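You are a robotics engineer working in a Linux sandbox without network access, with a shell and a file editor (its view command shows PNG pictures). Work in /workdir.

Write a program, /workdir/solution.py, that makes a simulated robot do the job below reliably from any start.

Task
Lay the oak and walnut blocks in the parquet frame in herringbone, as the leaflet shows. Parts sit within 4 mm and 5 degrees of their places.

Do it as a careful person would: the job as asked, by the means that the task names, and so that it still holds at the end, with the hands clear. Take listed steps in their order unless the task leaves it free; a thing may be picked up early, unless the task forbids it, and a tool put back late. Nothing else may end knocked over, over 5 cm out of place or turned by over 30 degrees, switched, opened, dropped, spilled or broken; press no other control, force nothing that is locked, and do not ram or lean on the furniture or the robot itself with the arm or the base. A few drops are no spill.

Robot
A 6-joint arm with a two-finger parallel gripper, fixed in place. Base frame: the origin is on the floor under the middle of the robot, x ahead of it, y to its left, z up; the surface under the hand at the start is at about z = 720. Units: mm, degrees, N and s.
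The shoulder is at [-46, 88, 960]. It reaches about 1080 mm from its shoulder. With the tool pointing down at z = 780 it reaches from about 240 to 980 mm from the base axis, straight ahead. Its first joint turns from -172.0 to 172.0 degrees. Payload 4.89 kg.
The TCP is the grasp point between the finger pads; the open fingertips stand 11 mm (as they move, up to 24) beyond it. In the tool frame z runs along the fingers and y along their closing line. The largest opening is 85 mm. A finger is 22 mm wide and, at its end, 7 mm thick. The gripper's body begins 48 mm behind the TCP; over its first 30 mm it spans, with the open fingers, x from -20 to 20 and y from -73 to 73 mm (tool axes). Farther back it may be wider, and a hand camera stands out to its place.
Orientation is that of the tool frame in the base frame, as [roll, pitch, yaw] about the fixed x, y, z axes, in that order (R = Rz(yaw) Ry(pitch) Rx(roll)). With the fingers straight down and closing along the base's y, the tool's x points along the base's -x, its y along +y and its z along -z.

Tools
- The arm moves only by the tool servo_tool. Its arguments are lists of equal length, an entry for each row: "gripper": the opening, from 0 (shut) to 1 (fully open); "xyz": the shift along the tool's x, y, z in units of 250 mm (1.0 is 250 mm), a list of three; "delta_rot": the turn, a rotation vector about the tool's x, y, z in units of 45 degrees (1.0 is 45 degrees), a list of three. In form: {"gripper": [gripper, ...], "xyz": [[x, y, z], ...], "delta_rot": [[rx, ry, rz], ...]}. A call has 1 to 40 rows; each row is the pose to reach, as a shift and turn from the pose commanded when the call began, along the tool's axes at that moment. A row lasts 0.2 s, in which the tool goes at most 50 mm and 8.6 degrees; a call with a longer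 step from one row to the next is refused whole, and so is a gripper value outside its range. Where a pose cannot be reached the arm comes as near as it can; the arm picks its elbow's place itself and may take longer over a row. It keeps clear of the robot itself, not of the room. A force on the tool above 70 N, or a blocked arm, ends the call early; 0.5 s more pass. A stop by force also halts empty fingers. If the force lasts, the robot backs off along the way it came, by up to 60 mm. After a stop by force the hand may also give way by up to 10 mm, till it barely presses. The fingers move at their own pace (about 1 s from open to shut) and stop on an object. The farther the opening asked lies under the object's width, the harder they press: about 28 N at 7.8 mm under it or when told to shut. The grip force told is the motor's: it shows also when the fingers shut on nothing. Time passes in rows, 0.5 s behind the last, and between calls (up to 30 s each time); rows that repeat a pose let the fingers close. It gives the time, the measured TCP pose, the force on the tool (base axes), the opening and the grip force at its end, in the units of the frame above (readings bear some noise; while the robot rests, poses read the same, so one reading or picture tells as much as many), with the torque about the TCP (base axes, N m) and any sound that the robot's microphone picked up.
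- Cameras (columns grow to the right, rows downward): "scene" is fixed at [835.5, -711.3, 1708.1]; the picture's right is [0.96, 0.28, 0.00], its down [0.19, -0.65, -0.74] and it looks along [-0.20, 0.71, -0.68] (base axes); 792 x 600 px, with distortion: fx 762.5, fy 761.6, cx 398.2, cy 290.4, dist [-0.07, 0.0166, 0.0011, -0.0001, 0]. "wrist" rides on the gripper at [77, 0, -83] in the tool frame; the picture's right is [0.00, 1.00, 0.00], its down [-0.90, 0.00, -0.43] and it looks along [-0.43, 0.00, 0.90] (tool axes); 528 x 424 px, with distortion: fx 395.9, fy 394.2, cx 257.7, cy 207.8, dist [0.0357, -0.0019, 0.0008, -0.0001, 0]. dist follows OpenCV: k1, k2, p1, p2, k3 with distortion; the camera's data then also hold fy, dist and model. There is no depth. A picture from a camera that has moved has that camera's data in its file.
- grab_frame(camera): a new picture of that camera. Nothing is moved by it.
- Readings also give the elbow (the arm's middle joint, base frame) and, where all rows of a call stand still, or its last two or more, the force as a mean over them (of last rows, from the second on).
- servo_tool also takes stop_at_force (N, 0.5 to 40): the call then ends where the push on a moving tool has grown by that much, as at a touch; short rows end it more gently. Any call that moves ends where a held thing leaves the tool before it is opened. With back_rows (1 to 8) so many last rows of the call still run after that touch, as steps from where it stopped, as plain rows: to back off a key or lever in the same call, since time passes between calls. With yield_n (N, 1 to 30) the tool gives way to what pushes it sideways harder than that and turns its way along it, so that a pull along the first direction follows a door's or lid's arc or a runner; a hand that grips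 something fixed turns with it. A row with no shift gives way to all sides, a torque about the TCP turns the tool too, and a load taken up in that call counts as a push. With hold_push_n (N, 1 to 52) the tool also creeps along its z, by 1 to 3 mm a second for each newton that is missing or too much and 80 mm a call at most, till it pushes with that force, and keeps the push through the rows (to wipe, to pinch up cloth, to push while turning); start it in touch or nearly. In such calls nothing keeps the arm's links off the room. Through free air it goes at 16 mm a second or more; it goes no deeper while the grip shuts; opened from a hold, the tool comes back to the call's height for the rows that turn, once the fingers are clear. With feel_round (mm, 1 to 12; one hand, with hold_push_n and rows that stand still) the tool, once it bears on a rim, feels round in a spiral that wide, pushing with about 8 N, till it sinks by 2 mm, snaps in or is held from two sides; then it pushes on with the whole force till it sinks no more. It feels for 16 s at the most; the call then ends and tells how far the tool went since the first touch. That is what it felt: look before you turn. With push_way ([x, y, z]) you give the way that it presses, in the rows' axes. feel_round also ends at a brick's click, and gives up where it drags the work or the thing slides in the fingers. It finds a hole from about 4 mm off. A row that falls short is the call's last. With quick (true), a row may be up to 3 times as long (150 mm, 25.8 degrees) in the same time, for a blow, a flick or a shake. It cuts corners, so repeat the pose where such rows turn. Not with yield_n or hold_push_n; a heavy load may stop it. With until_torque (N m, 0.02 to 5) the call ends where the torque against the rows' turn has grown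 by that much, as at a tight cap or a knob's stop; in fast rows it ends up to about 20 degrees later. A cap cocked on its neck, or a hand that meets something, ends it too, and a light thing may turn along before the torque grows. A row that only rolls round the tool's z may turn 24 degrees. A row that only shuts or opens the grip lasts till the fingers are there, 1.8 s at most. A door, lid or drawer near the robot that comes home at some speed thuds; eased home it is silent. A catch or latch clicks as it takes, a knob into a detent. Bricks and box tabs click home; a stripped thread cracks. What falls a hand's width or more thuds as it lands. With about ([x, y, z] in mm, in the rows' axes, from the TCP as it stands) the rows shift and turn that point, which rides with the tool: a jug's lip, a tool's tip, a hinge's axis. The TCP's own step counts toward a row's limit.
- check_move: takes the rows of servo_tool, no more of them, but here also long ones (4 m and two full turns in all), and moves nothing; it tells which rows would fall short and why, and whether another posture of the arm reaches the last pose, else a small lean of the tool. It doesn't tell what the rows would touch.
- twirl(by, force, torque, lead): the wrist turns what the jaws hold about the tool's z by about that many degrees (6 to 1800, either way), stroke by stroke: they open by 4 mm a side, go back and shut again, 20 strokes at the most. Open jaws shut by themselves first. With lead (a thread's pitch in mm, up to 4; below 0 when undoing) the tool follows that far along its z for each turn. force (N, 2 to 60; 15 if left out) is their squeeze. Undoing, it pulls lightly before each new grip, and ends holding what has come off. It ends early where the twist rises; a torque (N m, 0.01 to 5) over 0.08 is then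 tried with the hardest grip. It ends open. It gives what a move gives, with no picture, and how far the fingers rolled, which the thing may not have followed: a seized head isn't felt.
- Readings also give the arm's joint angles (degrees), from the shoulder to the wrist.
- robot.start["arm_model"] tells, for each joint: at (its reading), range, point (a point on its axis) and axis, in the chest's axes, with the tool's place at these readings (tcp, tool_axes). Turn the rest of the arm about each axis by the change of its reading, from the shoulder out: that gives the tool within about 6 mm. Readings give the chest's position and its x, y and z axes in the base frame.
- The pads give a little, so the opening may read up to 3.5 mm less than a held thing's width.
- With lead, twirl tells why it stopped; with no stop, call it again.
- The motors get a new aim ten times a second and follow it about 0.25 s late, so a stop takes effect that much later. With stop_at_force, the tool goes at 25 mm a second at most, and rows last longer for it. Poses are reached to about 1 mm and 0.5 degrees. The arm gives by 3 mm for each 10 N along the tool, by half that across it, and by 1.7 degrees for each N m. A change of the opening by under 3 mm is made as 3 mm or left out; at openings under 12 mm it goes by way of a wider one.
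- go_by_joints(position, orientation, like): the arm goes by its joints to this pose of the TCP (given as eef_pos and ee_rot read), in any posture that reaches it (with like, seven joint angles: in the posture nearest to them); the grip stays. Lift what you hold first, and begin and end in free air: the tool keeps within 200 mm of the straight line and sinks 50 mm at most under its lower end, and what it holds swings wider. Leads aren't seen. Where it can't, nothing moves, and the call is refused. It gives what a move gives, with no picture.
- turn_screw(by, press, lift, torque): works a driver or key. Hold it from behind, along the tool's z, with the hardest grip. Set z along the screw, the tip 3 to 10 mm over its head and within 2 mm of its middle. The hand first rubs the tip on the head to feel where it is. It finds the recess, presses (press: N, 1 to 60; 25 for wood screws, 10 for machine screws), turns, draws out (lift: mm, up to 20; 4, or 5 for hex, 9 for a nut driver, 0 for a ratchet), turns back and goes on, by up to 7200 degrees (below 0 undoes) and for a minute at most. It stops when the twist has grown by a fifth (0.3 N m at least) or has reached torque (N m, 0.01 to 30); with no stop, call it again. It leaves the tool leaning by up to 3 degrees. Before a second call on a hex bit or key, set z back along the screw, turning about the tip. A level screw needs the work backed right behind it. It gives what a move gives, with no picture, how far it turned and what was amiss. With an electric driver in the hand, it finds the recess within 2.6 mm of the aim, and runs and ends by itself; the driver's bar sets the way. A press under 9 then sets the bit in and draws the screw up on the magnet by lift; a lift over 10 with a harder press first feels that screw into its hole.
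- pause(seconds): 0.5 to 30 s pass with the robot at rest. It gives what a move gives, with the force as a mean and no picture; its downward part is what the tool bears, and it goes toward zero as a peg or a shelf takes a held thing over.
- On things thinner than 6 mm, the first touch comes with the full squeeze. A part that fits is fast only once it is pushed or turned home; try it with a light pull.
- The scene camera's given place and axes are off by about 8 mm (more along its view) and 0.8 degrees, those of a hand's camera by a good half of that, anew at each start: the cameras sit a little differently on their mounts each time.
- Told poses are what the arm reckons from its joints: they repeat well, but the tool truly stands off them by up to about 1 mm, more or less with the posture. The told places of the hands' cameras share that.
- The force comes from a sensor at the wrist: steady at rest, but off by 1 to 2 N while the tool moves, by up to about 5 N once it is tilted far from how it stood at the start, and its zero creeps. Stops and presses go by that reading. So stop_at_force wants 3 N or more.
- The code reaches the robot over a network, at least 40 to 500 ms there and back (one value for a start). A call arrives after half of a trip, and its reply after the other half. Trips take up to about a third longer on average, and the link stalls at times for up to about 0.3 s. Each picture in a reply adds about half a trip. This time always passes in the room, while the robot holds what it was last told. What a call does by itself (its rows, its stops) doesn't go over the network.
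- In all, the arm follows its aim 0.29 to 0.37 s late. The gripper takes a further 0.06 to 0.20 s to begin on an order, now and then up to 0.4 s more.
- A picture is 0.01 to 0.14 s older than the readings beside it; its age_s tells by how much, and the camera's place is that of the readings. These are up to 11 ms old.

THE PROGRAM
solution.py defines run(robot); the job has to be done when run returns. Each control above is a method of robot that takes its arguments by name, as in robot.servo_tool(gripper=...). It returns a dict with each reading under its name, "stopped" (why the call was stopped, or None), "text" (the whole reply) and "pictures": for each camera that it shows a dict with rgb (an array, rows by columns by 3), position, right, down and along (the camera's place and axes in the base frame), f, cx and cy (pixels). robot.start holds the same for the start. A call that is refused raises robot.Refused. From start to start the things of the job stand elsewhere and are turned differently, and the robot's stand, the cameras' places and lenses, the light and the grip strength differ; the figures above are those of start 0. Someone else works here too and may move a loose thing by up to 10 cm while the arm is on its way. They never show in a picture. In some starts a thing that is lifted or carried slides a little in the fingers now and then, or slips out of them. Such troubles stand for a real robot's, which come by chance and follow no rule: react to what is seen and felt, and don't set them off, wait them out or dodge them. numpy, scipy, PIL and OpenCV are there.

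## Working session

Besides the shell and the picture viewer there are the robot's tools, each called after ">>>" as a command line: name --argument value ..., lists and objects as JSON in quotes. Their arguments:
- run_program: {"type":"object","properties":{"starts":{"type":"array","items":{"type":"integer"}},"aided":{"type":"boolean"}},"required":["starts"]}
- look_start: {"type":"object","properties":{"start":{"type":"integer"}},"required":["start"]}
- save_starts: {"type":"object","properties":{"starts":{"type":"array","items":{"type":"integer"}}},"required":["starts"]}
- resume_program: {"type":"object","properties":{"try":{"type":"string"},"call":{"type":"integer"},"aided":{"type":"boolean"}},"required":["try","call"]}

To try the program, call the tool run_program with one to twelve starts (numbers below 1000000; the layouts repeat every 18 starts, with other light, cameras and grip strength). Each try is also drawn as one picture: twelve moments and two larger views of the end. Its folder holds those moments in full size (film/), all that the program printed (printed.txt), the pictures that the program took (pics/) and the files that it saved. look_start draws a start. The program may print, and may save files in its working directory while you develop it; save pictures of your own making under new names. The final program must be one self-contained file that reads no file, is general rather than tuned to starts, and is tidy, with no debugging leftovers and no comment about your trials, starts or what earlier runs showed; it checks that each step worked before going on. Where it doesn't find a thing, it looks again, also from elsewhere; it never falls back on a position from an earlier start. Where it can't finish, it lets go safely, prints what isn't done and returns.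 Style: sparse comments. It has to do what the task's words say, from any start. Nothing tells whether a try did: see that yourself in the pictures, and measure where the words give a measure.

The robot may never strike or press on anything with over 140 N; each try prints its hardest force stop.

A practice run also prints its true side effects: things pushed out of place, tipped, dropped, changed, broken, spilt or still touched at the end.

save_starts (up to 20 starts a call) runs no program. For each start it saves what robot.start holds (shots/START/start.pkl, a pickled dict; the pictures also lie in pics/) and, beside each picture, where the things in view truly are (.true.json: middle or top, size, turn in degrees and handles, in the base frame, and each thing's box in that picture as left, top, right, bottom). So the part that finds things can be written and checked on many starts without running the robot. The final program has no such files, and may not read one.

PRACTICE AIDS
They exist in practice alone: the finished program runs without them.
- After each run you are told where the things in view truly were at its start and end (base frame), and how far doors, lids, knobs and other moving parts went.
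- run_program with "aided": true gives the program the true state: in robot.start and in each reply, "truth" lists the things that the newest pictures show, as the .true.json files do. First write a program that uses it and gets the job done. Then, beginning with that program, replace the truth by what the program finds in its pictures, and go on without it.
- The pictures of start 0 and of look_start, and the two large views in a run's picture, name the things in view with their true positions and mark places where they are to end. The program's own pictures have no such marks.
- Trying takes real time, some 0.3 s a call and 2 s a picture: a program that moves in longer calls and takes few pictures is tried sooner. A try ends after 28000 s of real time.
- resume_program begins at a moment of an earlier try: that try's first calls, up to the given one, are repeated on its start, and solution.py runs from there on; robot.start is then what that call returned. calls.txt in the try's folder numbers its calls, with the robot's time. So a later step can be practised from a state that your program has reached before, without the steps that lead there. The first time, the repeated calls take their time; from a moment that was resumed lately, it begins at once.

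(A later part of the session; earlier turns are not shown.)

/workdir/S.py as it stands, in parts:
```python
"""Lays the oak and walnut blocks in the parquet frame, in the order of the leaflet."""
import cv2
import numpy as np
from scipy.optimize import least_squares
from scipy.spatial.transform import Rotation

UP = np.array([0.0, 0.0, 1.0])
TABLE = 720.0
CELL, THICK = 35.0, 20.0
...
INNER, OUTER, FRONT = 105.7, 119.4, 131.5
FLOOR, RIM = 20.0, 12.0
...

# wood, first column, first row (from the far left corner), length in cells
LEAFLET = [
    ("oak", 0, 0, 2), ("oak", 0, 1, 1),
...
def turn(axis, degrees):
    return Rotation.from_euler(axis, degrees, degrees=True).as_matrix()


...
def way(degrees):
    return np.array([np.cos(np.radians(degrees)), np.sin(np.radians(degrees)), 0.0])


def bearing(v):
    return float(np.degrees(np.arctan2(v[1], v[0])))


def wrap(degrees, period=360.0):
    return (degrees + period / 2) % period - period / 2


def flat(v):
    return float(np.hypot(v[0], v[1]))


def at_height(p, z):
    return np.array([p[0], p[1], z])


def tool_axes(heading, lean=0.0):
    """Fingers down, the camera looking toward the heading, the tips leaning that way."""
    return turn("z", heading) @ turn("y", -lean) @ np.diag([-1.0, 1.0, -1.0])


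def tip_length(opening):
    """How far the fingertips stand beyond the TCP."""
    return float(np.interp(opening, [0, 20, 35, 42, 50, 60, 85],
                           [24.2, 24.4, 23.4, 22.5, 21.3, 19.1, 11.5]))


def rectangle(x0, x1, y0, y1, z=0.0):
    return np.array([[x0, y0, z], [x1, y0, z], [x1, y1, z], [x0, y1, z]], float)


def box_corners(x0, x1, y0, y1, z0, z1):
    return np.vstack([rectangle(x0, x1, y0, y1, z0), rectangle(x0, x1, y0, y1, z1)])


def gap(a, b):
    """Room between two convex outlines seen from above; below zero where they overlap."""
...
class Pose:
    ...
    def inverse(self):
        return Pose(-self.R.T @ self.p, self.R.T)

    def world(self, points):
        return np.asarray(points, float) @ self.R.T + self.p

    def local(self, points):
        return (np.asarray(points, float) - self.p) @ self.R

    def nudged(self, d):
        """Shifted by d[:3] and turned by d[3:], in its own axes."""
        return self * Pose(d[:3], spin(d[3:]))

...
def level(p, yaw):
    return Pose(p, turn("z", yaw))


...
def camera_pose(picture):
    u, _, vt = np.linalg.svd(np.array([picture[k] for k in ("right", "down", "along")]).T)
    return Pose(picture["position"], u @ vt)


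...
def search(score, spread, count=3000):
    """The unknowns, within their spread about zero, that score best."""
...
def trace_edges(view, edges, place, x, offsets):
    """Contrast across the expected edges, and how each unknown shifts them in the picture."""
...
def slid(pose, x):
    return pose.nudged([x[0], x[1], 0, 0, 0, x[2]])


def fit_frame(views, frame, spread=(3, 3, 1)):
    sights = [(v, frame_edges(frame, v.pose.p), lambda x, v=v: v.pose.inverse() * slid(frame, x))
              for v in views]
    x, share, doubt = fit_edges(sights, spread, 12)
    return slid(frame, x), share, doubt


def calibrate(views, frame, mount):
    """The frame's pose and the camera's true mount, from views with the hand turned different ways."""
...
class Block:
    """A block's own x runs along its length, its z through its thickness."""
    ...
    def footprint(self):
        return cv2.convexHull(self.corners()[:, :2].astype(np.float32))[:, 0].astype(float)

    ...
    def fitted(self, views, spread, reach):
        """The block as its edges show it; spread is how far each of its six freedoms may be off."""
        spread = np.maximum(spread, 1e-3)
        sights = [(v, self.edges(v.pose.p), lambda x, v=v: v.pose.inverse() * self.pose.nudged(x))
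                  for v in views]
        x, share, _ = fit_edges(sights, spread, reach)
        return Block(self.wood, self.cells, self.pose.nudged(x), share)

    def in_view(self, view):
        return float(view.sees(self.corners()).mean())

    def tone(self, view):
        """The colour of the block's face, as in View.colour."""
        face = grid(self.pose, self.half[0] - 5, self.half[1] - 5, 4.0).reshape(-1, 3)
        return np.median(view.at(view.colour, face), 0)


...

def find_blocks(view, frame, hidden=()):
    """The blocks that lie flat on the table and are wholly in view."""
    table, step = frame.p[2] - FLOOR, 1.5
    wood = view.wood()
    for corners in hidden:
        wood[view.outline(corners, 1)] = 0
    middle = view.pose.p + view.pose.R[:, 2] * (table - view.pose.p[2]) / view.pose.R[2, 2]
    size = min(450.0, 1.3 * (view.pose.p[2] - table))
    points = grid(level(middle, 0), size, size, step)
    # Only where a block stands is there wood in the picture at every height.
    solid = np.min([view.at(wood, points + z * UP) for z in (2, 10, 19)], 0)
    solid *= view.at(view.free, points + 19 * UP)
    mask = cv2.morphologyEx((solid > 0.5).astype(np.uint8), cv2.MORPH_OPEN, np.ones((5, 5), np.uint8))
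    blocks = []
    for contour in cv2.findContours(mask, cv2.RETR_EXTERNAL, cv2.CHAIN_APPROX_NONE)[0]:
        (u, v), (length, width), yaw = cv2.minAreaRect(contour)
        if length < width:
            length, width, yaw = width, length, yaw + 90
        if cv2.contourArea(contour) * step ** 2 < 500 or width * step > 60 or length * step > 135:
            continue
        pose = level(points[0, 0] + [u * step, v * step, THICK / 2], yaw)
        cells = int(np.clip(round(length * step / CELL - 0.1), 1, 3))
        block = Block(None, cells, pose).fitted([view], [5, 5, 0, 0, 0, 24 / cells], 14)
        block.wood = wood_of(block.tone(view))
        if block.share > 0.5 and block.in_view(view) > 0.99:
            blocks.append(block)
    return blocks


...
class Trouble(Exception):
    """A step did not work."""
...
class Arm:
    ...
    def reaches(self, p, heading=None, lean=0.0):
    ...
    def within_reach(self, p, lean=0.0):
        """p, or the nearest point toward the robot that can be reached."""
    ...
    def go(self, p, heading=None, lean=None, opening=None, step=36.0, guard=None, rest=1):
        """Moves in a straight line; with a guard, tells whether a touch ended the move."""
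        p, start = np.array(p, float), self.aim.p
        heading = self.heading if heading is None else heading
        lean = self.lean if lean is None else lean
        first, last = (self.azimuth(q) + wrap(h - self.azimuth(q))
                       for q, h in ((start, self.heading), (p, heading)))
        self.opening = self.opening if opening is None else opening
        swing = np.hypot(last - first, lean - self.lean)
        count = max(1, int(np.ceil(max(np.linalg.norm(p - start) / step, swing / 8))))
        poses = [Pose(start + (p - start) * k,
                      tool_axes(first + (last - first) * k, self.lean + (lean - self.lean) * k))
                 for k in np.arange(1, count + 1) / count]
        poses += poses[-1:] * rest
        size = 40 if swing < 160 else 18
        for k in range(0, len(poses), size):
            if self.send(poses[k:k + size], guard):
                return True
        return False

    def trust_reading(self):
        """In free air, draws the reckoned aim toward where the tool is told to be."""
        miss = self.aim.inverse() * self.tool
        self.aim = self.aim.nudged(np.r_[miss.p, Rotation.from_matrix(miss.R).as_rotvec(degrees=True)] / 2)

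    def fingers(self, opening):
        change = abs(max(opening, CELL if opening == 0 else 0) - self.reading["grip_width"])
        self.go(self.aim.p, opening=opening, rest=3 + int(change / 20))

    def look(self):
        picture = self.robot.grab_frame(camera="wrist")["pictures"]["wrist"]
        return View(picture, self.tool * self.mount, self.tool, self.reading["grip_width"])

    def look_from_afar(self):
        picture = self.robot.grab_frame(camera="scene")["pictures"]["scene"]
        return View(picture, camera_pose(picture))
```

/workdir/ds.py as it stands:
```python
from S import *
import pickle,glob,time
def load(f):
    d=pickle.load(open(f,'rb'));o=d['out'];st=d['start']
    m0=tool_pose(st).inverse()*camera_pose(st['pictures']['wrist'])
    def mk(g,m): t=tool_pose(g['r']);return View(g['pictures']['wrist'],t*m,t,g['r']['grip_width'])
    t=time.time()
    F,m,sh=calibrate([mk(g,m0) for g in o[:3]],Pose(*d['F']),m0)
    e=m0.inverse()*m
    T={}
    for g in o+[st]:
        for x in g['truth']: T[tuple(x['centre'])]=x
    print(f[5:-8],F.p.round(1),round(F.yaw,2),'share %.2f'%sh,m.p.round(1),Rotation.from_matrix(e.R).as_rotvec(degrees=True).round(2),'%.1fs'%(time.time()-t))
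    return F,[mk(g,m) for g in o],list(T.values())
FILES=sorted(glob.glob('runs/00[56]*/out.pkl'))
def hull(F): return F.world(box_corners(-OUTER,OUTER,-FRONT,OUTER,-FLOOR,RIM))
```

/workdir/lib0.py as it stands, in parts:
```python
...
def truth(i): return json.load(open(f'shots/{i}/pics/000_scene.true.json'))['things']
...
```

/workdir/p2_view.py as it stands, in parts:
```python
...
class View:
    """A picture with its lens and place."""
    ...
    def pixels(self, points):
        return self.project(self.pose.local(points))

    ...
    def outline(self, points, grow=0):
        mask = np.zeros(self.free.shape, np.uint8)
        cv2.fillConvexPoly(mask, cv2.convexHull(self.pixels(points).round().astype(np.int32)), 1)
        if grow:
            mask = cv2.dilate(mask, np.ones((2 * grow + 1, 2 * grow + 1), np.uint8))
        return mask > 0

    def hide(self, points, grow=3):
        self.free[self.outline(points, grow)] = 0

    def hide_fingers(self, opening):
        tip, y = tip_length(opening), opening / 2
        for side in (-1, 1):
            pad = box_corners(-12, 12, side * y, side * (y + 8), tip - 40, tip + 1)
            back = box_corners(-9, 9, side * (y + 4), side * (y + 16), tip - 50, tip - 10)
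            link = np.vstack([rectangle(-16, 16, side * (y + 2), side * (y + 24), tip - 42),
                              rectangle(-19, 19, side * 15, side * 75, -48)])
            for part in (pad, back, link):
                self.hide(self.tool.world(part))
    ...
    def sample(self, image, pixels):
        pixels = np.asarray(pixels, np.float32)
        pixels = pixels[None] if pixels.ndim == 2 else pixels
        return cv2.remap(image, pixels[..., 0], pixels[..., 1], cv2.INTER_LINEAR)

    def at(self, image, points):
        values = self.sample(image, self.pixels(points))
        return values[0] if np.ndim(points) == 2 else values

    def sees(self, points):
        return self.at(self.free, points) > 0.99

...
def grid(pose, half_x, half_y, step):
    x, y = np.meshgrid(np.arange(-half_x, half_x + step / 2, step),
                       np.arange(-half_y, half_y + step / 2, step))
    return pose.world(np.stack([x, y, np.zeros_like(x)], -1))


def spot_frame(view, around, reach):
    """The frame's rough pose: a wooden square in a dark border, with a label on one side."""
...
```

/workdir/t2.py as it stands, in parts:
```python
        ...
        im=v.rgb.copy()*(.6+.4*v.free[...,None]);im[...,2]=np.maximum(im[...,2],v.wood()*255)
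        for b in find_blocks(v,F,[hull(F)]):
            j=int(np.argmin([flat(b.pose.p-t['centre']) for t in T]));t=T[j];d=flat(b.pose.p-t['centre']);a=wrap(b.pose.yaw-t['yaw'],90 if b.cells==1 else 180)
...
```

```bash
cd /workdir; cat >> p3_find.py <<'E'

def border_strength(views, frame, inside, outside, tries):
    """How much the pictures differ between pairs of points, for each x, y, yaw of the pairs."""
    c, s = np.cos(np.radians(tries[:, 2:])), np.sin(np.radians(tries[:, 2:]))
    total, count = 0.0, 0.0
    for view in views:
        light = np.log(cv2.GaussianBlur(view.rgb.mean(2), (0, 0), 1.2) + 10)
        pair = [view.pixels(frame.world(np.stack([tries[:, :1] + c * q[:, 0] - s * q[:, 1],
                                                  tries[:, 1:2] + s * q[:, 0] + c * q[:, 1],
                                                  0 * c + q[:, 2]], -1))) for q in (inside, outside)]
        seen = (view.sample(view.free, pair[0]) > 0.99) & (view.sample(view.free, pair[1]) > 0.99)
        change = view.sample(light, pair[0]) - view.sample(light, pair[1])
        total = total + np.clip(change, -0.1, 0.3) * seen
        count = count + seen
    return (total / (count + 0.3)).mean(1)


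def find_leaflet(views, frame):
    """The middle of the leaflet's lower edge, which stands behind the frame."""
    half, rise = LEAFLET_WIDTH / 2, turn("x", LEAFLET_SLOPE)

    def border(m):
        return np.array([[x, m, 0] for x in np.linspace(15 - half, half - 15, 20)]
                        + [[side * (half - m), y, 0] for side in (-1, 1) for y in range(10, 130, 15)]) @ rise.T

    expected = np.array([0, 250, 0])
    x, strength = search(lambda tries: border_strength(
        views, frame, border(4) - FLOOR * UP, border(-4) - FLOOR * UP, tries + expected), [160, 120, 28], 12000)
    return slid(frame, x + expected).nudged([0, 0, -FLOOR, 0, 0, 0]), strength


def find_wall(views, frame):
    """The table's left end, where a light wall begins; its x points over the table."""
    line = np.array([[0, y, -FLOOR] for y in range(-160, 300, 20)], float)
    expected = np.array([-560, 0, 0])
    x, strength = search(lambda tries: border_strength(
        views, frame, line - [8, 0, 0], line + [8, 0, 0], tries + expected), [220, 0.01, 20])
    return slid(frame, x + expected), strength

E
python3 - <<'E'
s=open('p1_geom.py').read()
s=s.replace('''
# wood, first''','''LEAFLET_WIDTH, LEAFLET_HEIGHT, LEAFLET_SLOPE = 420.0, 310.0, 60.0

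# wood, first''').replace('LEAFLET = [','PATTERN = [')
open('p1_geom.py','w').write(s)
E
cat p1_geom.py p2_view.py p3_find.py p4_arm.py > S.py
cat > t3.py <<'E'
from ds import *
import lib0
rows=[]
for f in FILES:
    F,V,T=load(f);t=time.time()
    L,s=find_leaflet(V[3:8],F);W,s2=find_wall(V[6:8],F)
    print('   ',F.local(L.p).round(),round(L.yaw-F.yaw,1),round(s,2),F.local(W.p).round(),round(W.yaw-F.yaw,1),round(s2,2),round(time.time()-t,1),'nearest',min(W.local(t['centre'])[0] for t in T).round())
    st=pickle.load(open(f,'rb'))['start']['pictures']['scene'];sv=View(st,camera_pose(st))
    row=[]
    for v in (V[3],V[7]):
        im=v.rgb.copy();q=L.world(rectangle(-210,210,0,LEAFLET_HEIGHT)@turn('x',LEAFLET_SLOPE).T)
        for a,b in [(q[i],q[(i+1)%4]) for i in range(4)]+[W.world([[0,-200,-20],[0,400,-20]])]:
            for p in v.pixels(a+np.linspace(0,1,60)[:,None]*(b-a)): cv2.circle(im,tuple(int(k) for k in p),1,(255,0,0),-1)
        row.append(cv2.resize(im,None,fx=.7,fy=.7,interpolation=cv2.INTER_AREA))
    rows.append(np.hstack(row))
# gripper outline
G=[]
for i,yaw in ((9,0),(6,90)):
    s=lib0.load(i);p=s['pictures']['scene'];v=View(p,camera_pose(p))
    g=grid(Pose(np.array(s['eef_pos'])+[0,0,90],turn('z',yaw)@turn('x',90)),148,118.4,.8)[::-1]
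    im=v.at(v.rgb,g)[:297,:370].copy()
    for k in (-100,-50,0,50,100): im[:,int((k+148)/.8)]=(0,255,0)
    for k in (0,50,100,150,200): im[int((208.4-k)/.8)]=(0,255,0)
    G.append(im)
rows.append(np.hstack(G))
cv2.imwrite('v/a.png',np.vstack([np.hstack(rows[i:i+2]) for i in range(0,8,2)])[:,:,::-1].astype('u1'))
E
python3 t3.py | grep -v share
```

```text
    [ 71. 227. -20.] 2.2 0.23 [-539.   -0.    0.] 1.9 0.24 0.4 nearest 77.0
    [ 24. 265. -20.] 4.1 0.22 [-533.    0.    0.] -0.4 0.24 0.5 nearest 180.0
    [-22. 197. -20.] -9.5 0.2 [-536.    0.    0.] 1.6 0.22 0.4 nearest 111.0
    [-110.  235.  -20.] -7.0 0.21 [-530.    0.    0.] 0.8 0.23 0.4 nearest 93.0
    [ 36. 258. -20.] -5.8 0.2 [-534.    0.    0.] 2.3 0.23 0.4 nearest 151.0
    [132. 245. -20.] 9.2 0.23 [-530.    0.    0.] 0.6 0.24 0.4 nearest 122.0
    [ 51. 174. -20.] 4.3 0.23 [-537.    0.    0.] 1.2 0.23 0.4 nearest 88.0
```

View /workdir/v/a.png

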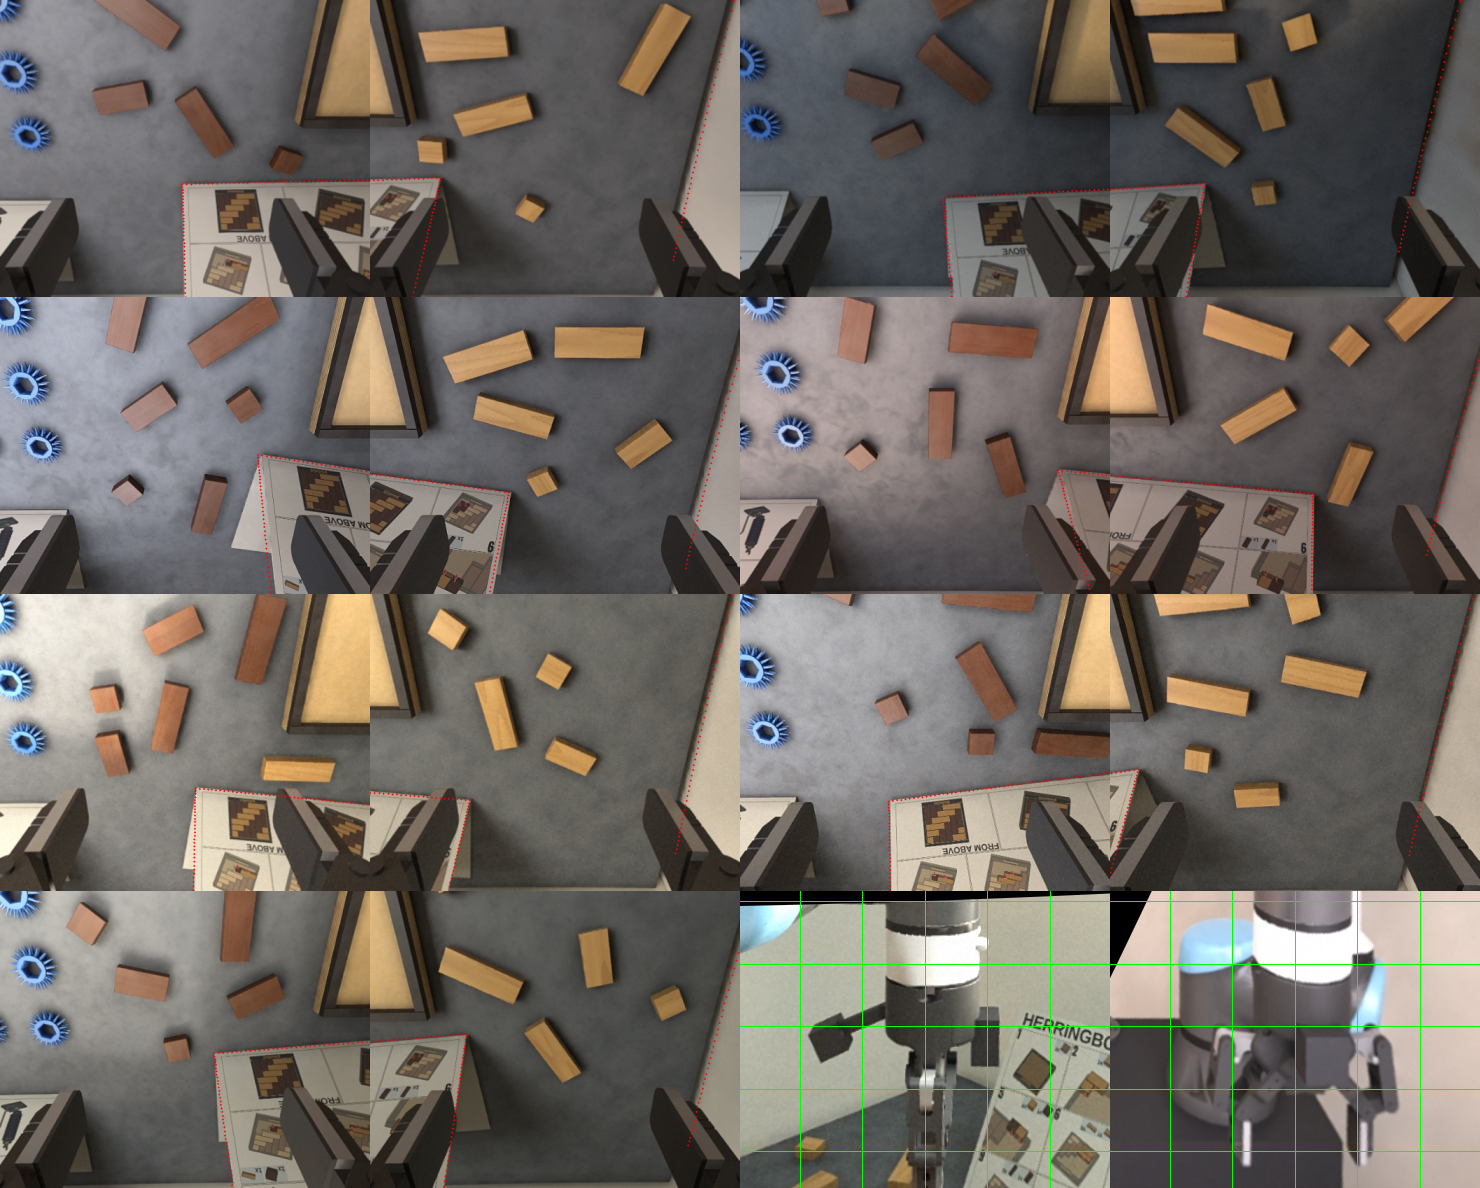

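```bash
cd /workdir
python3 - <<'E'
s=open('p3_find.py').read()
s=s.replace('''    def tone(self, view):''','''    def shown(self, view):
        """How clearly the weakest edge of the block's face shows."""
        face = rectangle(-self.half[0], self.half[0], -self.half[1], self.half[1], self.half[2])
        place, weakest = view.pose.inverse() * self.pose, 1.0
        for k in range(4):
            contrast, _ = trace_edges(view, [(face[k - 1], face[k], 0)], lambda x: place, np.zeros(1),
                                      np.arange(-2, 2.1, 0.5))
            weakest = min(weakest, float(np.median(contrast.max(1))) if len(contrast) > 1 else 0.0)
        return weakest

    def tone(self, view):''')
s=s.replace('''def find_blocks(view, frame, hidden=()):''','''def find_blocks(view, table):''')
s=s.replace('''    table, step = frame.p[2] - FLOOR, 1.5
    wood = view.wood()
    for corners in hidden:
        wood[view.outline(corners, 1)] = 0
''','''    wood, step = view.wood(), 1.5
''')
s=s.replace("block.share > 0.5 and block.in_view(view) > 0.99","block.share > 0.6 and block.shown(view) > 0.05")
open('p3_find.py','w').write(s)
s=open('p1_geom.py').read()
s=s.replace("420.0, 310.0, 60.0","420.0, 305.0, 61.0")
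s=s.replace('''
# wood, first''','''
GRIP_DEPTH = 7.0    # shallow, so that the fingertips stay above the neighbouring blocks
GRIP_OPENING = 44.0
TOUCH_OPENING = 14.0

# wood, first''')
open('p1_geom.py','w').write(s)
s=open('p2_view.py').read()
s=s.replace('''    def hide(self, points, grow=3):
        self.free[self.outline(points, grow)] = 0
''','''    def hide(self, points, grow=3):
        self.free[self.outline(points, grow)] = 0

    def without(self, things):
        """The same picture with these boxes left out."""
        view = copy.copy(self)
        view.free = self.free.copy()
        for corners in things:
            view.hide(corners, 2)
        return view
''')
open('p2_view.py','w').write(s)
s=open('p1_geom.py').read()
s=s.replace("import cv2\n","import copy\n\nimport cv2\n").replace("from scipy.optimize import least_squares\n","")
open('p1_geom.py','w').write(s)
E
cat > p5_job.py <<'E'

# ---------------------------------------------------------------- the bench

class Bench:
    """What is known of the table: the frame, the loose blocks and what the hand must avoid."""

    def __init__(self, arm):
        self.arm = arm
        self.frame = self.leaflet = self.wall = None
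        self.loose, self.laid, self.ground = [], [], []

    @property
    def table(self):
        return self.frame.p[2] - FLOOR

    def frame_box(self):
        return self.frame.world(box_corners(-OUTER, OUTER, -FRONT, OUTER, -FLOOR, RIM))

    def leaflet_box(self):
        half = LEAFLET_WIDTH / 2
        sheet = rectangle(-half, half, 0, LEAFLET_HEIGHT) @ turn("x", LEAFLET_SLOPE).T
        return self.leaflet.world(np.vstack([rectangle(-half, half, 0, 190), sheet[2:]]))

    def fixtures(self):
        return [self.frame_box()] + ([self.leaflet_box()] if self.leaflet else [])

    def in_place(self, slot):
        """The slot's block as it lies when all are snug toward the far left corner."""
        wood, column, row, cells = slot
        across, deep = (cells, 1) if wood == "oak" else (1, cells)
        middle = [(column + across / 2) * CELL - INNER, INNER - (row + deep / 2) * CELL, THICK / 2]
        return Block(wood, cells, self.frame * level(middle, 0 if wood == "oak" else 90))

    def laid_boxes(self):
        return [self.in_place(slot).corners(1.0) for slot in self.laid]

    def note_blocks(self, view):
        """Brings the list of loose blocks up to date with a picture."""
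        view = view.without(self.fixtures())
        found = [b for b in find_blocks(view, self.table) if self.on_bench(b.pose.p)]
        wood = view.wood()

        def gone(old):
            if any(gap(old.footprint(), new.footprint()) < -6 for new in found):
                return True
            face = grid(old.pose, old.half[0] - 6, old.half[1] - 6, 5.0).reshape(-1, 3)
            return np.mean(view.sees(face) & (view.at(wood, face) < 0.3)) > 0.3

        self.loose = [old for old in self.loose if not gone(old)] + found
        self.ground += [b.pose.p[:2] for b in found]
        return found

    def on_bench(self, p):
        x, y, _ = self.frame.local(p)
        return abs(x) < 650 and -260 < y < 480

    def on_known_ground(self, p):
        points = np.vstack([self.frame_box()[:4, :2]] + self.ground).astype(np.float32)
        return cv2.pointPolygonTest(cv2.convexHull(points), (float(p[0]), float(p[1])), True) > -3

    def headroom(self, p, heading, lean=0.0, opening=GRIP_OPENING, held=None):
        """The room between the hand and the leaflet or the wall."""
        y = opening / 2
        balls = [(0, 0, -85, 43), (0, 0, -135, 43), (0, 0, -185, 45), (0, 0, -245, 60), (-40, 0, -90, 30),
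                 (78, 0, -92, 31)]
        for side in (-1, 1):
            balls += [(0, side * (y + 3), 14, 12), (0, side * (y + 8), -12, 16), (0, side * (34 + y / 2), -45, 21)]
        if held:
            balls += [(*held.pose.world([k * (held.half[0] - 17), 0, 0]), 24) for k in (-1, 0, 1)]
        balls = np.array(balls, float)
        points, room = Pose(p, tool_axes(heading, lean)).world(balls[:, :3]), np.full(len(balls), 500.0)
        if self.leaflet:
            q = self.leaflet.local(points) @ turn("x", LEAFLET_SLOPE)
            nearest = np.clip(q, [-LEAFLET_WIDTH / 2, 0, 0], [LEAFLET_WIDTH / 2, LEAFLET_HEIGHT, 0])
            room = np.linalg.norm(q - nearest, axis=1)
        if self.wall:
            room = np.minimum(room, self.wall.local(points)[:, 0])
        return float((room - balls[:, 3]).min())

    def outlines(self, but=None):
        return ([b.footprint() for b in self.loose if b is not but] + [box[:4] for box in self.fixtures()])

    def best_grip(self, block, others=None):
        """Where and how turned to take the block from above: (point, heading), or None."""
        others = self.outlines(block) if others is None else others
        others = [o for o in others if np.linalg.norm(o[:, :2] - block.pose.p[:2], axis=1).min() < 260]
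        rim = self.frame_box()[:4]
        top = block.pose.world([0, 0, THICK / 2])
        best, choice = -np.inf, None
        for quarter in range(0, 4, 1 if block.cells == 1 else 2):
            heading = block.pose.yaw + 90 * quarter
            for shift in ([0], [0, -8, 8, -15, 15], [0, -8, 8, -16, 16, -24, 24, -30, 30])[block.cells - 1]:
                point = top + shift * way(heading)
                if not all(self.arm.reaches(point + z * UP, heading) for z in (15, 80)):
                    continue
                hand, y = level(point, heading), GRIP_OPENING / 2
                room = [gap(hand.world(rectangle(-11, 11, s * 19, s * (y + 7))), o) for s in (-1, 1) for o in others]
                if block.pose.p[2] < self.table + THICK:
                    room += [gap(hand.world(rectangle(-9, 9, s * 19, s * (y + 14))), rim) for s in (-1, 1)]
                room = min(room + [8.0])
                head = min(self.headroom(point + z * UP, heading) for z in (16, 48, 80))
                if room < 1.5 or head < 8:
                    continue
                score = (room + min(head, 35) / 4 - abs(shift) / 5
                         - abs(wrap(heading - self.arm.azimuth(point))) / 60)
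                if score > best:
                    best, choice = score, (point, heading)
        return choice

    def touch_pose(self, top):
        """The least lean at which the fingertips can press on that point: (TCP, heading, lean), or None."""
        azimuth = self.arm.azimuth(top)
        for lean in (0, 12, 18, 24, 30, 36, 42):
            for heading in azimuth + np.array([0, -20, 20, -45, 45, -90, 90]):
                tip = [11 if lean else 0, 0, tip_length(TOUCH_OPENING)]
                p = top - tool_axes(heading, lean) @ tip
                if all(self.arm.reaches(p + z * UP, heading, lean)
                       and self.headroom(p + z * UP, heading, lean, TOUCH_OPENING) > 8 for z in (-3, 45)):
                    return p, heading, lean
        return None

    def slides(self, block):
        """Straight slides of the block, the shortest first, each with the blocks in its way."""
        shape = block.footprint()
        things = [(b, b.footprint()) for b in self.loose if b is not block]
        things += [(None, box[:4]) for box in self.fixtures()]
        things = [(b, o, min(5.0, gap(shape, o) - 0.5)) for b, o in things]
        for length in range(15, 170, 12):
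            for angle in range(0, 360, 15):
                step = length * way(angle)
                if not self.on_known_ground(block.pose.p + step):
                    continue
                swept = cv2.convexHull(np.vstack([shape, shape + step[:2]]).astype(np.float32))[:, 0]
                hits = [b for b, o, need in things if gap(swept, o) < need]
                if None not in hits:
                    yield step, swept, hits

    def plan_slide(self, block):
        """Which block to slide, and how, so that this one can be gripped."""
        def can_slide(b, step):
            pose = self.touch_pose(b.pose.world([0, 0, THICK / 2]))
            return pose and all(self.arm.reaches(pose[0] + k * step, *pose[1:])
                                and self.headroom(pose[0] + k * step, *pose[1:], TOUCH_OPENING) > 8
                                for k in (0.33, 0.67, 1))

        def frees(step, without):
            moved = Block(block.wood, block.cells, Pose(block.pose.p + step * (1 - 7 / flat(step)), block.pose.R))
            others = [b.footprint() for b in self.loose if b is not block and b not in without]
            return self.best_grip(moved, others + [box[:4] for box in self.fixtures()]) and can_slide(block, step)

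        slides = list(self.slides(block))
        for step, _, hits in slides:
            if not hits and frees(step, []):
                return block, step
        for step, swept, hits in sorted(slides, key=lambda s: len(s[2])):
            if hits and frees(step, hits):
                for aside, _, more in self.slides(hits[0]):
                    if not more and gap(swept, hits[0].footprint() + aside[:2]) > 14 and can_slide(hits[0], aside):
                        return hits[0], aside
        return None


# ---------------------------------------------------------------- the job

class Job:
    def __init__(self, robot):
        self.arm = Arm(robot)
        self.bench = Bench(self.arm)
        self.held = None

    @property
    def frame(self):
        return self.bench.frame

    def travel(self, p, heading, lean=0.0, opening=None):
        """Goes there above the blocks, round the leaflet if need be."""
        arm, bench = self.arm, self.bench
        opening = arm.opening if opening is None else opening
        start, wide = (arm.aim.p, arm.heading, arm.lean), max(opening, arm.opening)
        goal = (np.asarray(p, float), heading, lean)
        front = -self.frame.R[:, 1]

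        def room(route):
            return min(bench.headroom(*pose, wide, self.held)
                       for a, b in zip([start] + route, route) for pose in arm.between(a, b, 12))

        def toward_robot(pose, distance, turned):
            return arm.within_reach(pose[0] + distance * front, turned[2]), turned[1], turned[2]

        routes = [[goal]]
        for distance in (0, 70, 140, 210):
            routes += [[toward_robot(goal, distance, goal), goal], [toward_robot(start, distance, start), goal],
                       [toward_robot(start, distance, start), toward_robot(goal, distance, goal), goal]]
        enough = min(25, bench.headroom(*start, wide, self.held), bench.headroom(*goal, wide, self.held)) - 2
        route = next((r for r in routes if room(r) >= enough), None) or max(routes, key=room)
        for stop in route:
            arm.go(*stop, opening=opening, step=28 if self.held else 42)
        if np.linalg.norm(arm.tool.p - goal[0]) > 6:
            raise Trouble("the arm fell short")
        arm.trust_reading()

    def rise(self, z):
        arm = self.arm
        if arm.aim.p[2] < z:
            arm.go(arm.within_reach(at_height(arm.aim.p, z), arm.lean), step=25, rest=0)

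    def look_over(self, point, height, heading=None):
        """A picture with the point near its middle, from about that height above the table."""
        heading = self.arm.azimuth(point) if heading is None else heading
        p = at_height(point, self.bench.table + height) - way(heading) * (0.3 * height - 35)
        p = self.arm.within_reach(p)
        for _ in range(30):
            if self.bench.headroom(p, heading, 0, 85, self.held) > 20:
                break
            p = self.arm.within_reach(p + 0.08 * at_height(self.frame.world([0, -100, 0]) - p, 0))
        self.travel(p, heading, opening=None if self.held else 85)
        return self.arm.look()

    # ------------------------------------------------------------ getting to know the bench

    def find_frame(self):
        arm, bench = self.arm, self.bench
        ahead = np.array([550.0, 100.0, TABLE + FLOOR])
        arm.go(at_height(arm.aim.p, max(arm.aim.p[2], TABLE + 290)), opening=85)
        guess, score, label = spot_frame(arm.look_from_afar(), ahead, 650)
        places = [guess.p] * int(score > 0.6) + [ahead + [0, y, 0] for y in (0, 250, -250)]
        for place in places:
            azimuth = arm.azimuth(place)
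            arm.go(arm.within_reach(at_height(place, TABLE + 300) - 70 * way(azimuth)), azimuth, 0)
            guess, score, label = spot_frame(arm.look(), place, 250)
            if score < 0.6 or label < 0.1:
                guess, score, label = spot_frame(arm.look_from_afar(), ahead, 650)
            if score > 0.6 and label > 0.1:
                bench.frame = guess
                return
        raise Trouble("the frame was not found")

    def feel_height(self, point, heading):
        """The height of what lies under the fingertips, or None."""
        arm, tip = self.arm, tip_length(TOUCH_OPENING)
        arm.go(point + (tip + 14) * UP, heading, 0, TOUCH_OPENING, step=25)
        if arm.go(point + (tip - 8) * UP, step=1.6, guard=3.5, rest=0):
            return arm.tool.p[2] - tip
        return None

    def measure_frame(self):
        arm, bench = self.arm, self.bench
        heading = self.frame.yaw + 90
        self.travel(self.frame.p + 110 * UP, heading, opening=TOUCH_OPENING)
        floor = self.feel_height(self.frame.p, heading)
        self.rise(self.frame.p[2] + 110)
        if floor is None:
            raise Trouble("the frame's floor was not felt")
        bench.frame = Pose(at_height(self.frame.p, floor), self.frame.R)
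        views = [self.look_over(self.frame.p, height, heading + turned)
                 for height, turned in ((220, 90), (230, 0), (180, -90))]
        frame, mount, share = calibrate(views, self.frame, arm.mount)
        print("frame", frame.p.round(1), round(frame.yaw, 2), mount.p.round(1), round(share, 2))  # DEV
        if share < 0.7:
            raise Trouble("the frame's edges do not fit the pictures")
        bench.frame, arm.mount = frame, mount

    def survey(self):
        arm, bench = self.arm, self.bench
        views = []
        for x, y in ((0, -90), (310, -130), (300, 60), (-310, -130), (-300, 60)):
            if x < 0 < arm.aim.inverse().p.size and self.frame.local(arm.aim.p)[1] > 0:
                pass
            self.travel(arm.within_reach(self.frame.world([x, y, 290])), self.frame.yaw + 90, opening=85)
            views.append(arm.look())
        leaflet, strength = find_leaflet(views, self.frame)
        bench.leaflet = leaflet if strength > 0.1 else bench.leaflet
        wall, strength = find_wall(views[3:], self.frame)
        bench.wall = wall if strength > 0.1 else bench.wall
        for view in views:
            bench.note_blocks(view)
        print("survey", len(bench.loose), self.frame.local(leaflet.p).round(), round(strength, 2))  # DEV

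    def check_frame(self):
        bench = self.bench
        view = self.look_over(self.frame.world([0, -10, 0]), 215, self.frame.yaw + 90)
        frame, share, _ = fit_frame([view.without(bench.laid_boxes())], self.frame, (5, 5, 2))
        print("  frame", self.frame.local(frame.p)[:2].round(1), round(frame.yaw - self.frame.yaw, 2), round(share, 2))  # DEV
        bench.frame = frame
        bench.note_blocks(view)

    # ------------------------------------------------------------ taking a block

    def choose(self, wood, cells):
        bench = self.bench
        for _ in range(2):
            fitting = [b for b in bench.loose if (b.wood, b.cells) == (wood, cells)]
            if fitting:
                return min(fitting, key=lambda b: flat(b.pose.p - self.frame.p) + (0 if bench.best_grip(b) else 1000))
            self.survey()
        raise Trouble("no such block is in sight")

    def see_again(self, block, view):
        """The block as a new picture shows it, or None if it is no longer there."""
        for found in self.bench.note_blocks(view):
            if (found.wood, found.cells) == (block.wood, block.cells) and flat(found.pose.p - block.pose.p) < 12:
                return found
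        return None

    def slide(self, block):
        """Draws a block along the table under a light press, to where it can be gripped."""
        arm, bench = self.arm, self.bench
        block = self.see_again(block, self.look_over(block.pose.p, 170))
        if block is None or bench.best_grip(block):
            return
        plan = bench.plan_slide(block)
        if plan is None:
            raise Trouble(f"the {block} cannot be reached")
        block, step = plan
        p, heading, lean = bench.touch_pose(block.pose.world([0, 0, THICK / 2]))
        print("  slide", block, block.pose.p.round(), step.round(), lean)  # DEV
        self.travel(p + 45 * UP, heading, lean, TOUCH_OPENING)
        arm.go(p + 8 * UP, step=20)
        if arm.go(p - 5 * UP, step=1.6, guard=3.5, rest=0) and abs(arm.tool.p[2] - p[2]) < 4:
            arm.go(arm.aim.p - 2.2 * UP)
            arm.go(arm.aim.p + step, step=5, guard=12)
        arm.go(arm.aim.p + 45 * UP, step=20)
        bench.loose.remove(block)
        bench.note_blocks(self.look_over(block.pose.p + step, 170))

    def take(self, wood, cells):
        arm, bench = self.arm, self.bench
        for _ in range(10):
            block = self.choose(wood, cells)
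            grip = bench.best_grip(block)
            if grip is None:
                self.slide(block)
                continue
            self.travel(grip[0] + 80 * UP, grip[1], opening=GRIP_OPENING)
            seen = self.see_again(block, arm.look())
            if seen is None:
                print("  not there", block, block.pose.p.round())  # DEV
                bench.loose = [b for b in bench.loose if b is not block]
                bench.note_blocks(self.look_over(block.pose.p, 280))
                continue
            grip = bench.best_grip(seen)
            if grip and self.grip(seen, *grip):
                return
        raise Trouble("the block could not be gripped")

    def grip(self, block, point, heading):
        arm, tip = self.arm, tip_length(CELL)
        if abs(wrap(heading - arm.heading)) > 20:
            self.travel(point + 80 * UP, heading, opening=GRIP_OPENING)
        arm.go(point + (tip + 22) * UP, heading, 0, GRIP_OPENING)
        arm.trust_reading()
        touched = arm.go(point + (tip - GRIP_DEPTH) * UP, step=5, guard=5)
        if not touched:
            arm.fingers(0)
        width = arm.reading["grip_width"]
        print("  grip", block, block.pose.p.round(1), round(block.share, 2), touched, width, (arm.tool.p - arm.aim.p).round(1))  # DEV
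        if touched or abs(width - CELL) > 3:
            arm.fingers(GRIP_OPENING)
            self.rise(point[2] + 80)
            return False
        middle = arm.tool.local(block.pose.p)
        self.held = Block(block.wood, block.cells, Pose([middle[0], 0, middle[2]], np.diag([-1.0, 1, -1])))
        self.bench.loose = [b for b in self.bench.loose if b is not block]
        arm.carrying = True
        return True

    # ------------------------------------------------------------ laying it

    def see_held(self, view):
        """Measures how the block sits in the fingers."""
        held = self.held
        seen = Block(held.wood, held.cells, view.tool * held.pose).fitted([view], [8, 1, 5, 1.5, 8, 1], 40)
        change = held.pose.inverse() * view.tool.inverse() * seen.pose
        angles = Rotation.from_matrix(change.R).as_rotvec(degrees=True)
        print("  held", change.p.round(1), angles.round(2), round(seen.share, 2))  # DEV
        if seen.share > 0.5:
            held.pose = held.pose.nudged([change.p[0], 0, change.p[2] * (abs(change.p[2]) > 1.5),
                                          0, angles[1] * (abs(angles[1]) > 1.5), 0])

    def hand_for(self, middle, heading):
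        """The TCP and lean that put the held block level, with its middle there."""
        tool = level(middle, heading) * self.held.pose.inverse()
        return tool.p, heading, float(np.degrees(np.arcsin(tool.R[:, 2] @ way(heading))))

    def snug(self, direction, distance):
        """Slides the held block until it touches; gives how far it went."""
        arm = self.arm
        start = arm.aim.p
        touched = arm.go(start + direction * distance, step=0.6, guard=3, rest=0)
        went = float((arm.tool.p - start) @ direction)
        print("   snug", touched, round(went, 1), (self.frame.R.T @ arm.force).round(1))  # DEV
        return went

    def lay(self, slot):
        arm, bench = self.arm, self.bench
        wood, column, row, cells = slot
        place = bench.in_place(slot).pose
        carry = self.frame.p[2] + THICK + 16 + THICK / 2
        headings = [place.yaw + a for a in (0, 180)]
        heading = min(headings, key=lambda h: abs(wrap(h - arm.azimuth(place.p))))
        arm.go(at_height(arm.aim.p, self.hand_for(at_height(place.p, carry), heading)[0][2]), step=15)
        self.travel(*self.hand_for(at_height(place.p, carry), heading))
        view = arm.look()
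        self.see_held(view)
        in_hand = Block(wood, cells, view.tool * self.held.pose).corners(2)
        frame, share, doubt = fit_frame([view.without(bench.laid_boxes() + [in_hand])], self.frame, (1.5, 1.5, 0.3))
        print("  hover", self.frame.local(frame.p)[:2].round(1), round(frame.yaw - self.frame.yaw, 2), round(share, 2), doubt.round(2))  # DEV
        place = bench.in_place(slot).pose
        heading = place.yaw + 180 * round((heading - place.yaw) / 180)
        left, far = -self.frame.R[:, 0], self.frame.R[:, 1]
        at_right = column + (cells if wood == "oak" else 1) == 6
        at_near = row + (1 if wood == "oak" else cells) == 6
        hemmed = any(s[1] == column + 1 and s[0] == wood == "walnut" for s in bench.laid) and column == 0
        play = 3.0
        middle = place.p - play * far + (play if hemmed else -play) * left
        arm.go(*self.hand_for(middle + 26 * UP, heading), step=12)
        arm.trust_reading()
        print("   yaw", round(wrap(bearing(arm.tool.R[:, 1]) - 90 - heading), 2))  # DEV
        if arm.go(self.hand_for(middle + 16 * UP, heading)[0], step=3, guard=5):
            raise Trouble("something lies in the block's place")
        if hemmed:
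            arm.go(arm.aim.p - (play + 1.0) * left, step=1)
        if at_right:
            self.snug(left, play + 2.5)
        if at_near:
            self.snug(far, play + 2.5)
        low = self.frame.p[2] + THICK + 1.0 + tip_length(CELL)
        touched = arm.go(at_height(arm.aim.p, low), step=1.5, guard=6)
        print("   down", touched, round(arm.tool.p[2] - low, 1), (self.frame.R.T @ arm.force).round(1))  # DEV
        if not at_right:
            self.snug(left, (1 if hemmed else play) + 2.5)
        if not at_near:
            self.snug(far, play + 2.5)
        print("   at", (self.frame.R.T @ (arm.tool.world(self.held.pose.p) - place.p)).round(1))  # DEV
        self.release()
        arm.go(arm.aim.p + 16 * UP, step=8, rest=0)
        top = self.feel_height(place.p + THICK / 2 * UP, heading)
        print("   top", top and round(top - self.frame.p[2], 1))  # DEV
        self.rise(self.frame.p[2] + 90)
        bench.laid.append(slot)

    def release(self):
        self.arm.carrying, self.held = False, None
        self.arm.fingers(GRIP_OPENING)

    def work(self):
        self.find_frame()
        self.measure_frame()
        self.survey()
        for slot in PATTERN:
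            print(slot, self.arm.reading["time"])  # DEV
            self.take(slot[0], slot[3])
            self.lay(slot)
            self.check_frame()


def run(robot):
    job = Job(robot)
    try:
        job.work()
    except Trouble as trouble:
        print("Not done:", trouble)
        job.arm.look()
E
python3 - <<'E'
s=open('p5_job.py').read()
s=s.replace('''            if x < 0 < arm.aim.inverse().p.size and self.frame.local(arm.aim.p)[1] > 0:
                pass
''','')
open('p5_job.py','w').write(s)
s=open('p4_arm.py').read()
a=s.index('    def go(');b=s.index('        poses += poses[-1:]')
s=s[:a]+'''    def swing(self, a, b):
        """How far the hand turns between two poses, by the way that the wrist allows."""
        first, last = (self.azimuth(p) + wrap(heading - self.azimuth(p)) for p, heading, _ in (a, b))
        return last - first

    def between(self, a, b, count):
        """Even steps from one (TCP, heading, lean) to another."""
        swing = self.swing(a, b)
        return [(a[0] + (b[0] - a[0]) * k, a[1] + swing * k, a[2] + (b[2] - a[2]) * k)
                for k in np.arange(1, count + 1) / count]

    def go(self, p, heading=None, lean=None, opening=None, step=36.0, guard=None, rest=1):
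        """Moves in a straight line; with a guard, tells whether a touch ended the move."""
        start = (self.aim.p, self.heading, self.lean)
        goal = (np.array(p, float), start[1] if heading is None else heading, start[2] if lean is None else lean)
        self.opening = self.opening if opening is None else opening
        swing = np.hypot(self.swing(start, goal), goal[2] - start[2])
        count = max(1, int(np.ceil(max(np.linalg.norm(goal[0] - start[0]) / step, swing / 8))))
        poses = [Pose(q, tool_axes(h, a)) for q, h, a in self.between(start, goal, count)]
'''+s[b:]
open('p4_arm.py','w').write(s)
E
cat > mk.sh <<'E'
cd /workdir; cat p1_geom.py p2_view.py p3_find.py p4_arm.py p5_job.py > S.py
if [ "$1" = final ]; then grep -v '# DEV$' S.py > solution.py; else cat S.py dev.py > solution.py; fi
python3 -c "import solution"
E
cat > dev.py <<'E'

import pickle as _pk, builtins as _bi
_LOG = open("log.txt", "w") if __name__ != "solution" else None
_run, _look = run, Arm.look
_SHOTS = []
def print(*a):
    global _LOG
    _LOG = _LOG or open("log.txt", "w")
    _bi.print(*a, file=_LOG, flush=True)
    if str(a[0]).startswith(("Not", "!", "All")): _bi.print(*a)
def _look2(self):
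    v = _look(self)
    job = _JOB[0]; b = job.bench
    P = lambda q: q and (q.p, q.R)
    _SHOTS.append(dict(rgb=v.rgb.astype("u1"), f=v.f, c=v.c, dist=v.dist, pose=P(v.pose), tool=P(v.tool), opening=self.reading["grip_width"],
                       time=self.reading["time"], frame=P(b.frame), leaflet=P(b.leaflet), laid=list(b.laid),
                       held=job.held and (job.held.wood, job.held.cells, P(job.held.pose))))
    print("      [pic %d]" % (len(_SHOTS) - 1))
    return v
Arm.look = _look2
_JOB = []; _init = Job.__init__
def _init2(self, robot):
    _init(self, robot); _JOB[:] = [self]
Job.__init__ = _init2
def run(robot):
    try:
        _run(robot)
    finally:
        for k, s in enumerate(_SHOTS):
            s["rgb"] = cv2.imencode(".png", s["rgb"])[1]
        _pk.dump(_SHOTS, open("shots.pkl", "wb"))
E
sed -i 's/^_LOG = open.*/_LOG = None/' dev.py
bash mk.sh; sed -i 's/find_blocks(v,F,\[hull(F)\])/find_blocks(v.without([hull(F)]),720)/' t2.py; python3 t2.py | grep found
cat > t4.py <<'E'
from S import *
import lib0,time
for i in range(18):
    s=lib0.load(i);p=s['pictures']['scene'];v=View(p,camera_pose(p))
    class R: start=s
    arm=Arm(R);B=Bench(arm);B.frame=spot_frame(v,np.array([500,100,740.]),600)[0]
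    B.leaflet=find_leaflet([v],B.frame)[0];B.wall=slid(B.frame,[-530,0,0])
    B.loose=[Block(t['name'].split()[1],round(t['size'][0]/35),level(t['centre'],t['yaw'])) for t in lib0.truth(i)]
    B.ground=[b.pose.p[:2] for b in B.loose];log=[];t0=time.time()
    for w,_,_,c in PATTERN:
        for k in range(6):
            b=min([b for b in B.loose if (b.wood,b.cells)==(w,c)],key=lambda b:flat(b.pose.p-B.frame.p)+(0 if B.best_grip(b) else 1000))
            if B.best_grip(b): break
            pl=B.plan_slide(b)
            if not pl: log.append('FAIL %s %s'%(b,B.frame.local(b.pose.p).round()));break
            log.append('%s%d r%d %dmm lean %d'%('' if pl[0] is b else 'other ',pl[0].cells,flat(pl[0].pose.p-arm.hub),flat(pl[1]),B.touch_pose(pl[0].pose.p+10*UP)[2]));pl[0].pose.p+=pl[1]
        B.loose.remove(b)
    print(i,'%.0fs'%(time.time()-t0),log)
print(arm.span,arm.offset,arm.wrist,arm.hand,arm.hub)
E
python3 t4.py
```

```text
  found 16 missing [] err [1.27 0.66 0.97] [2.79 1.84 1.  ] 0.86 bad []
  found 16 missing [] err [1.11 0.5  0.97] [2.42 1.8  1.  ] 0.78 bad [(6, 'square oak block', 'square oak block', 2, -5, 0.89)]
  found 16 missing [] err [0.8  0.38 0.96] [1.79 1.36 1.  ] 0.75 bad [(1, 'short oak block', 'long walnut block', 155, 90, 0.78)]
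  found 16 missing [] err [1.34 0.6  0.96] [3.2  2.97 1.  ] 0.79 bad [(5, 'short oak block', 'long walnut block', 182, 64, 0.78), (7, 'short oak block', 'long oak block', 335, -14, 0.65)]
  found 16 missing [] err [1.22 0.6  0.95] [2.87 1.7  1.  ] 0.77 bad []
  found 16 missing [] err [1.09 0.45 0.97] [2.92 2.13 1.  ] 0.78 bad [(0, 'long walnut block', 'long walnut block', 9, 0, 0.82), (3, 'short oak block', 'square walnut block', 290, 74, 0.68)]
  found 16 missing [] err [1.6  0.64 0.97] [3.26 2.72 1.  ] 0.8 bad [(7, 'square oak block', 'long oak block', 183, 5, 0.78)]
0 0s ['1 r957 51mm lean 12']
1 0s ['3 r953 27mm lean 12', '1 r958 51mm lean 12']
2 0s ['1 r993 87mm lean 24', '1 r915 15mm lean 0']
3 0s []
4 0s []
5 0s []
6 0s []
7 1s ['2 r986 75mm lean 18', '1 r962 63mm lean 18']
8 1s ['1 r823 15mm lean 0', 'FAIL long oak block [ -68. -151.  -10.]', '3 r504 27mm lean 0']
9 0s ['1 r790 15mm lean 12']
10 0s ['3 r956 39mm lean 12']
11 0s ['3 r989 87mm lean 24']
12 1s ['1 r924 27mm lean 12', '2 r875 27mm lean 12', '2 r932 15mm lean 12', '3 r879 51mm lean 0']
13 0s []
14 0s ['1 r1004 99mm lean 24', '3 r975 63mm lean 18']
15 0s ['3 r995 63mm lean 24']
16 0s ['1 r953 51mm lean 12']
17 0s ['3 r927 15mm lean 12', '1 r945 39mm lean 12', '2 r1019 111mm lean 30']
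817.0394885271529 134.00177000000002 99.96189999999999 242.07638610243836 [ 60.1   0.  960.1]
```

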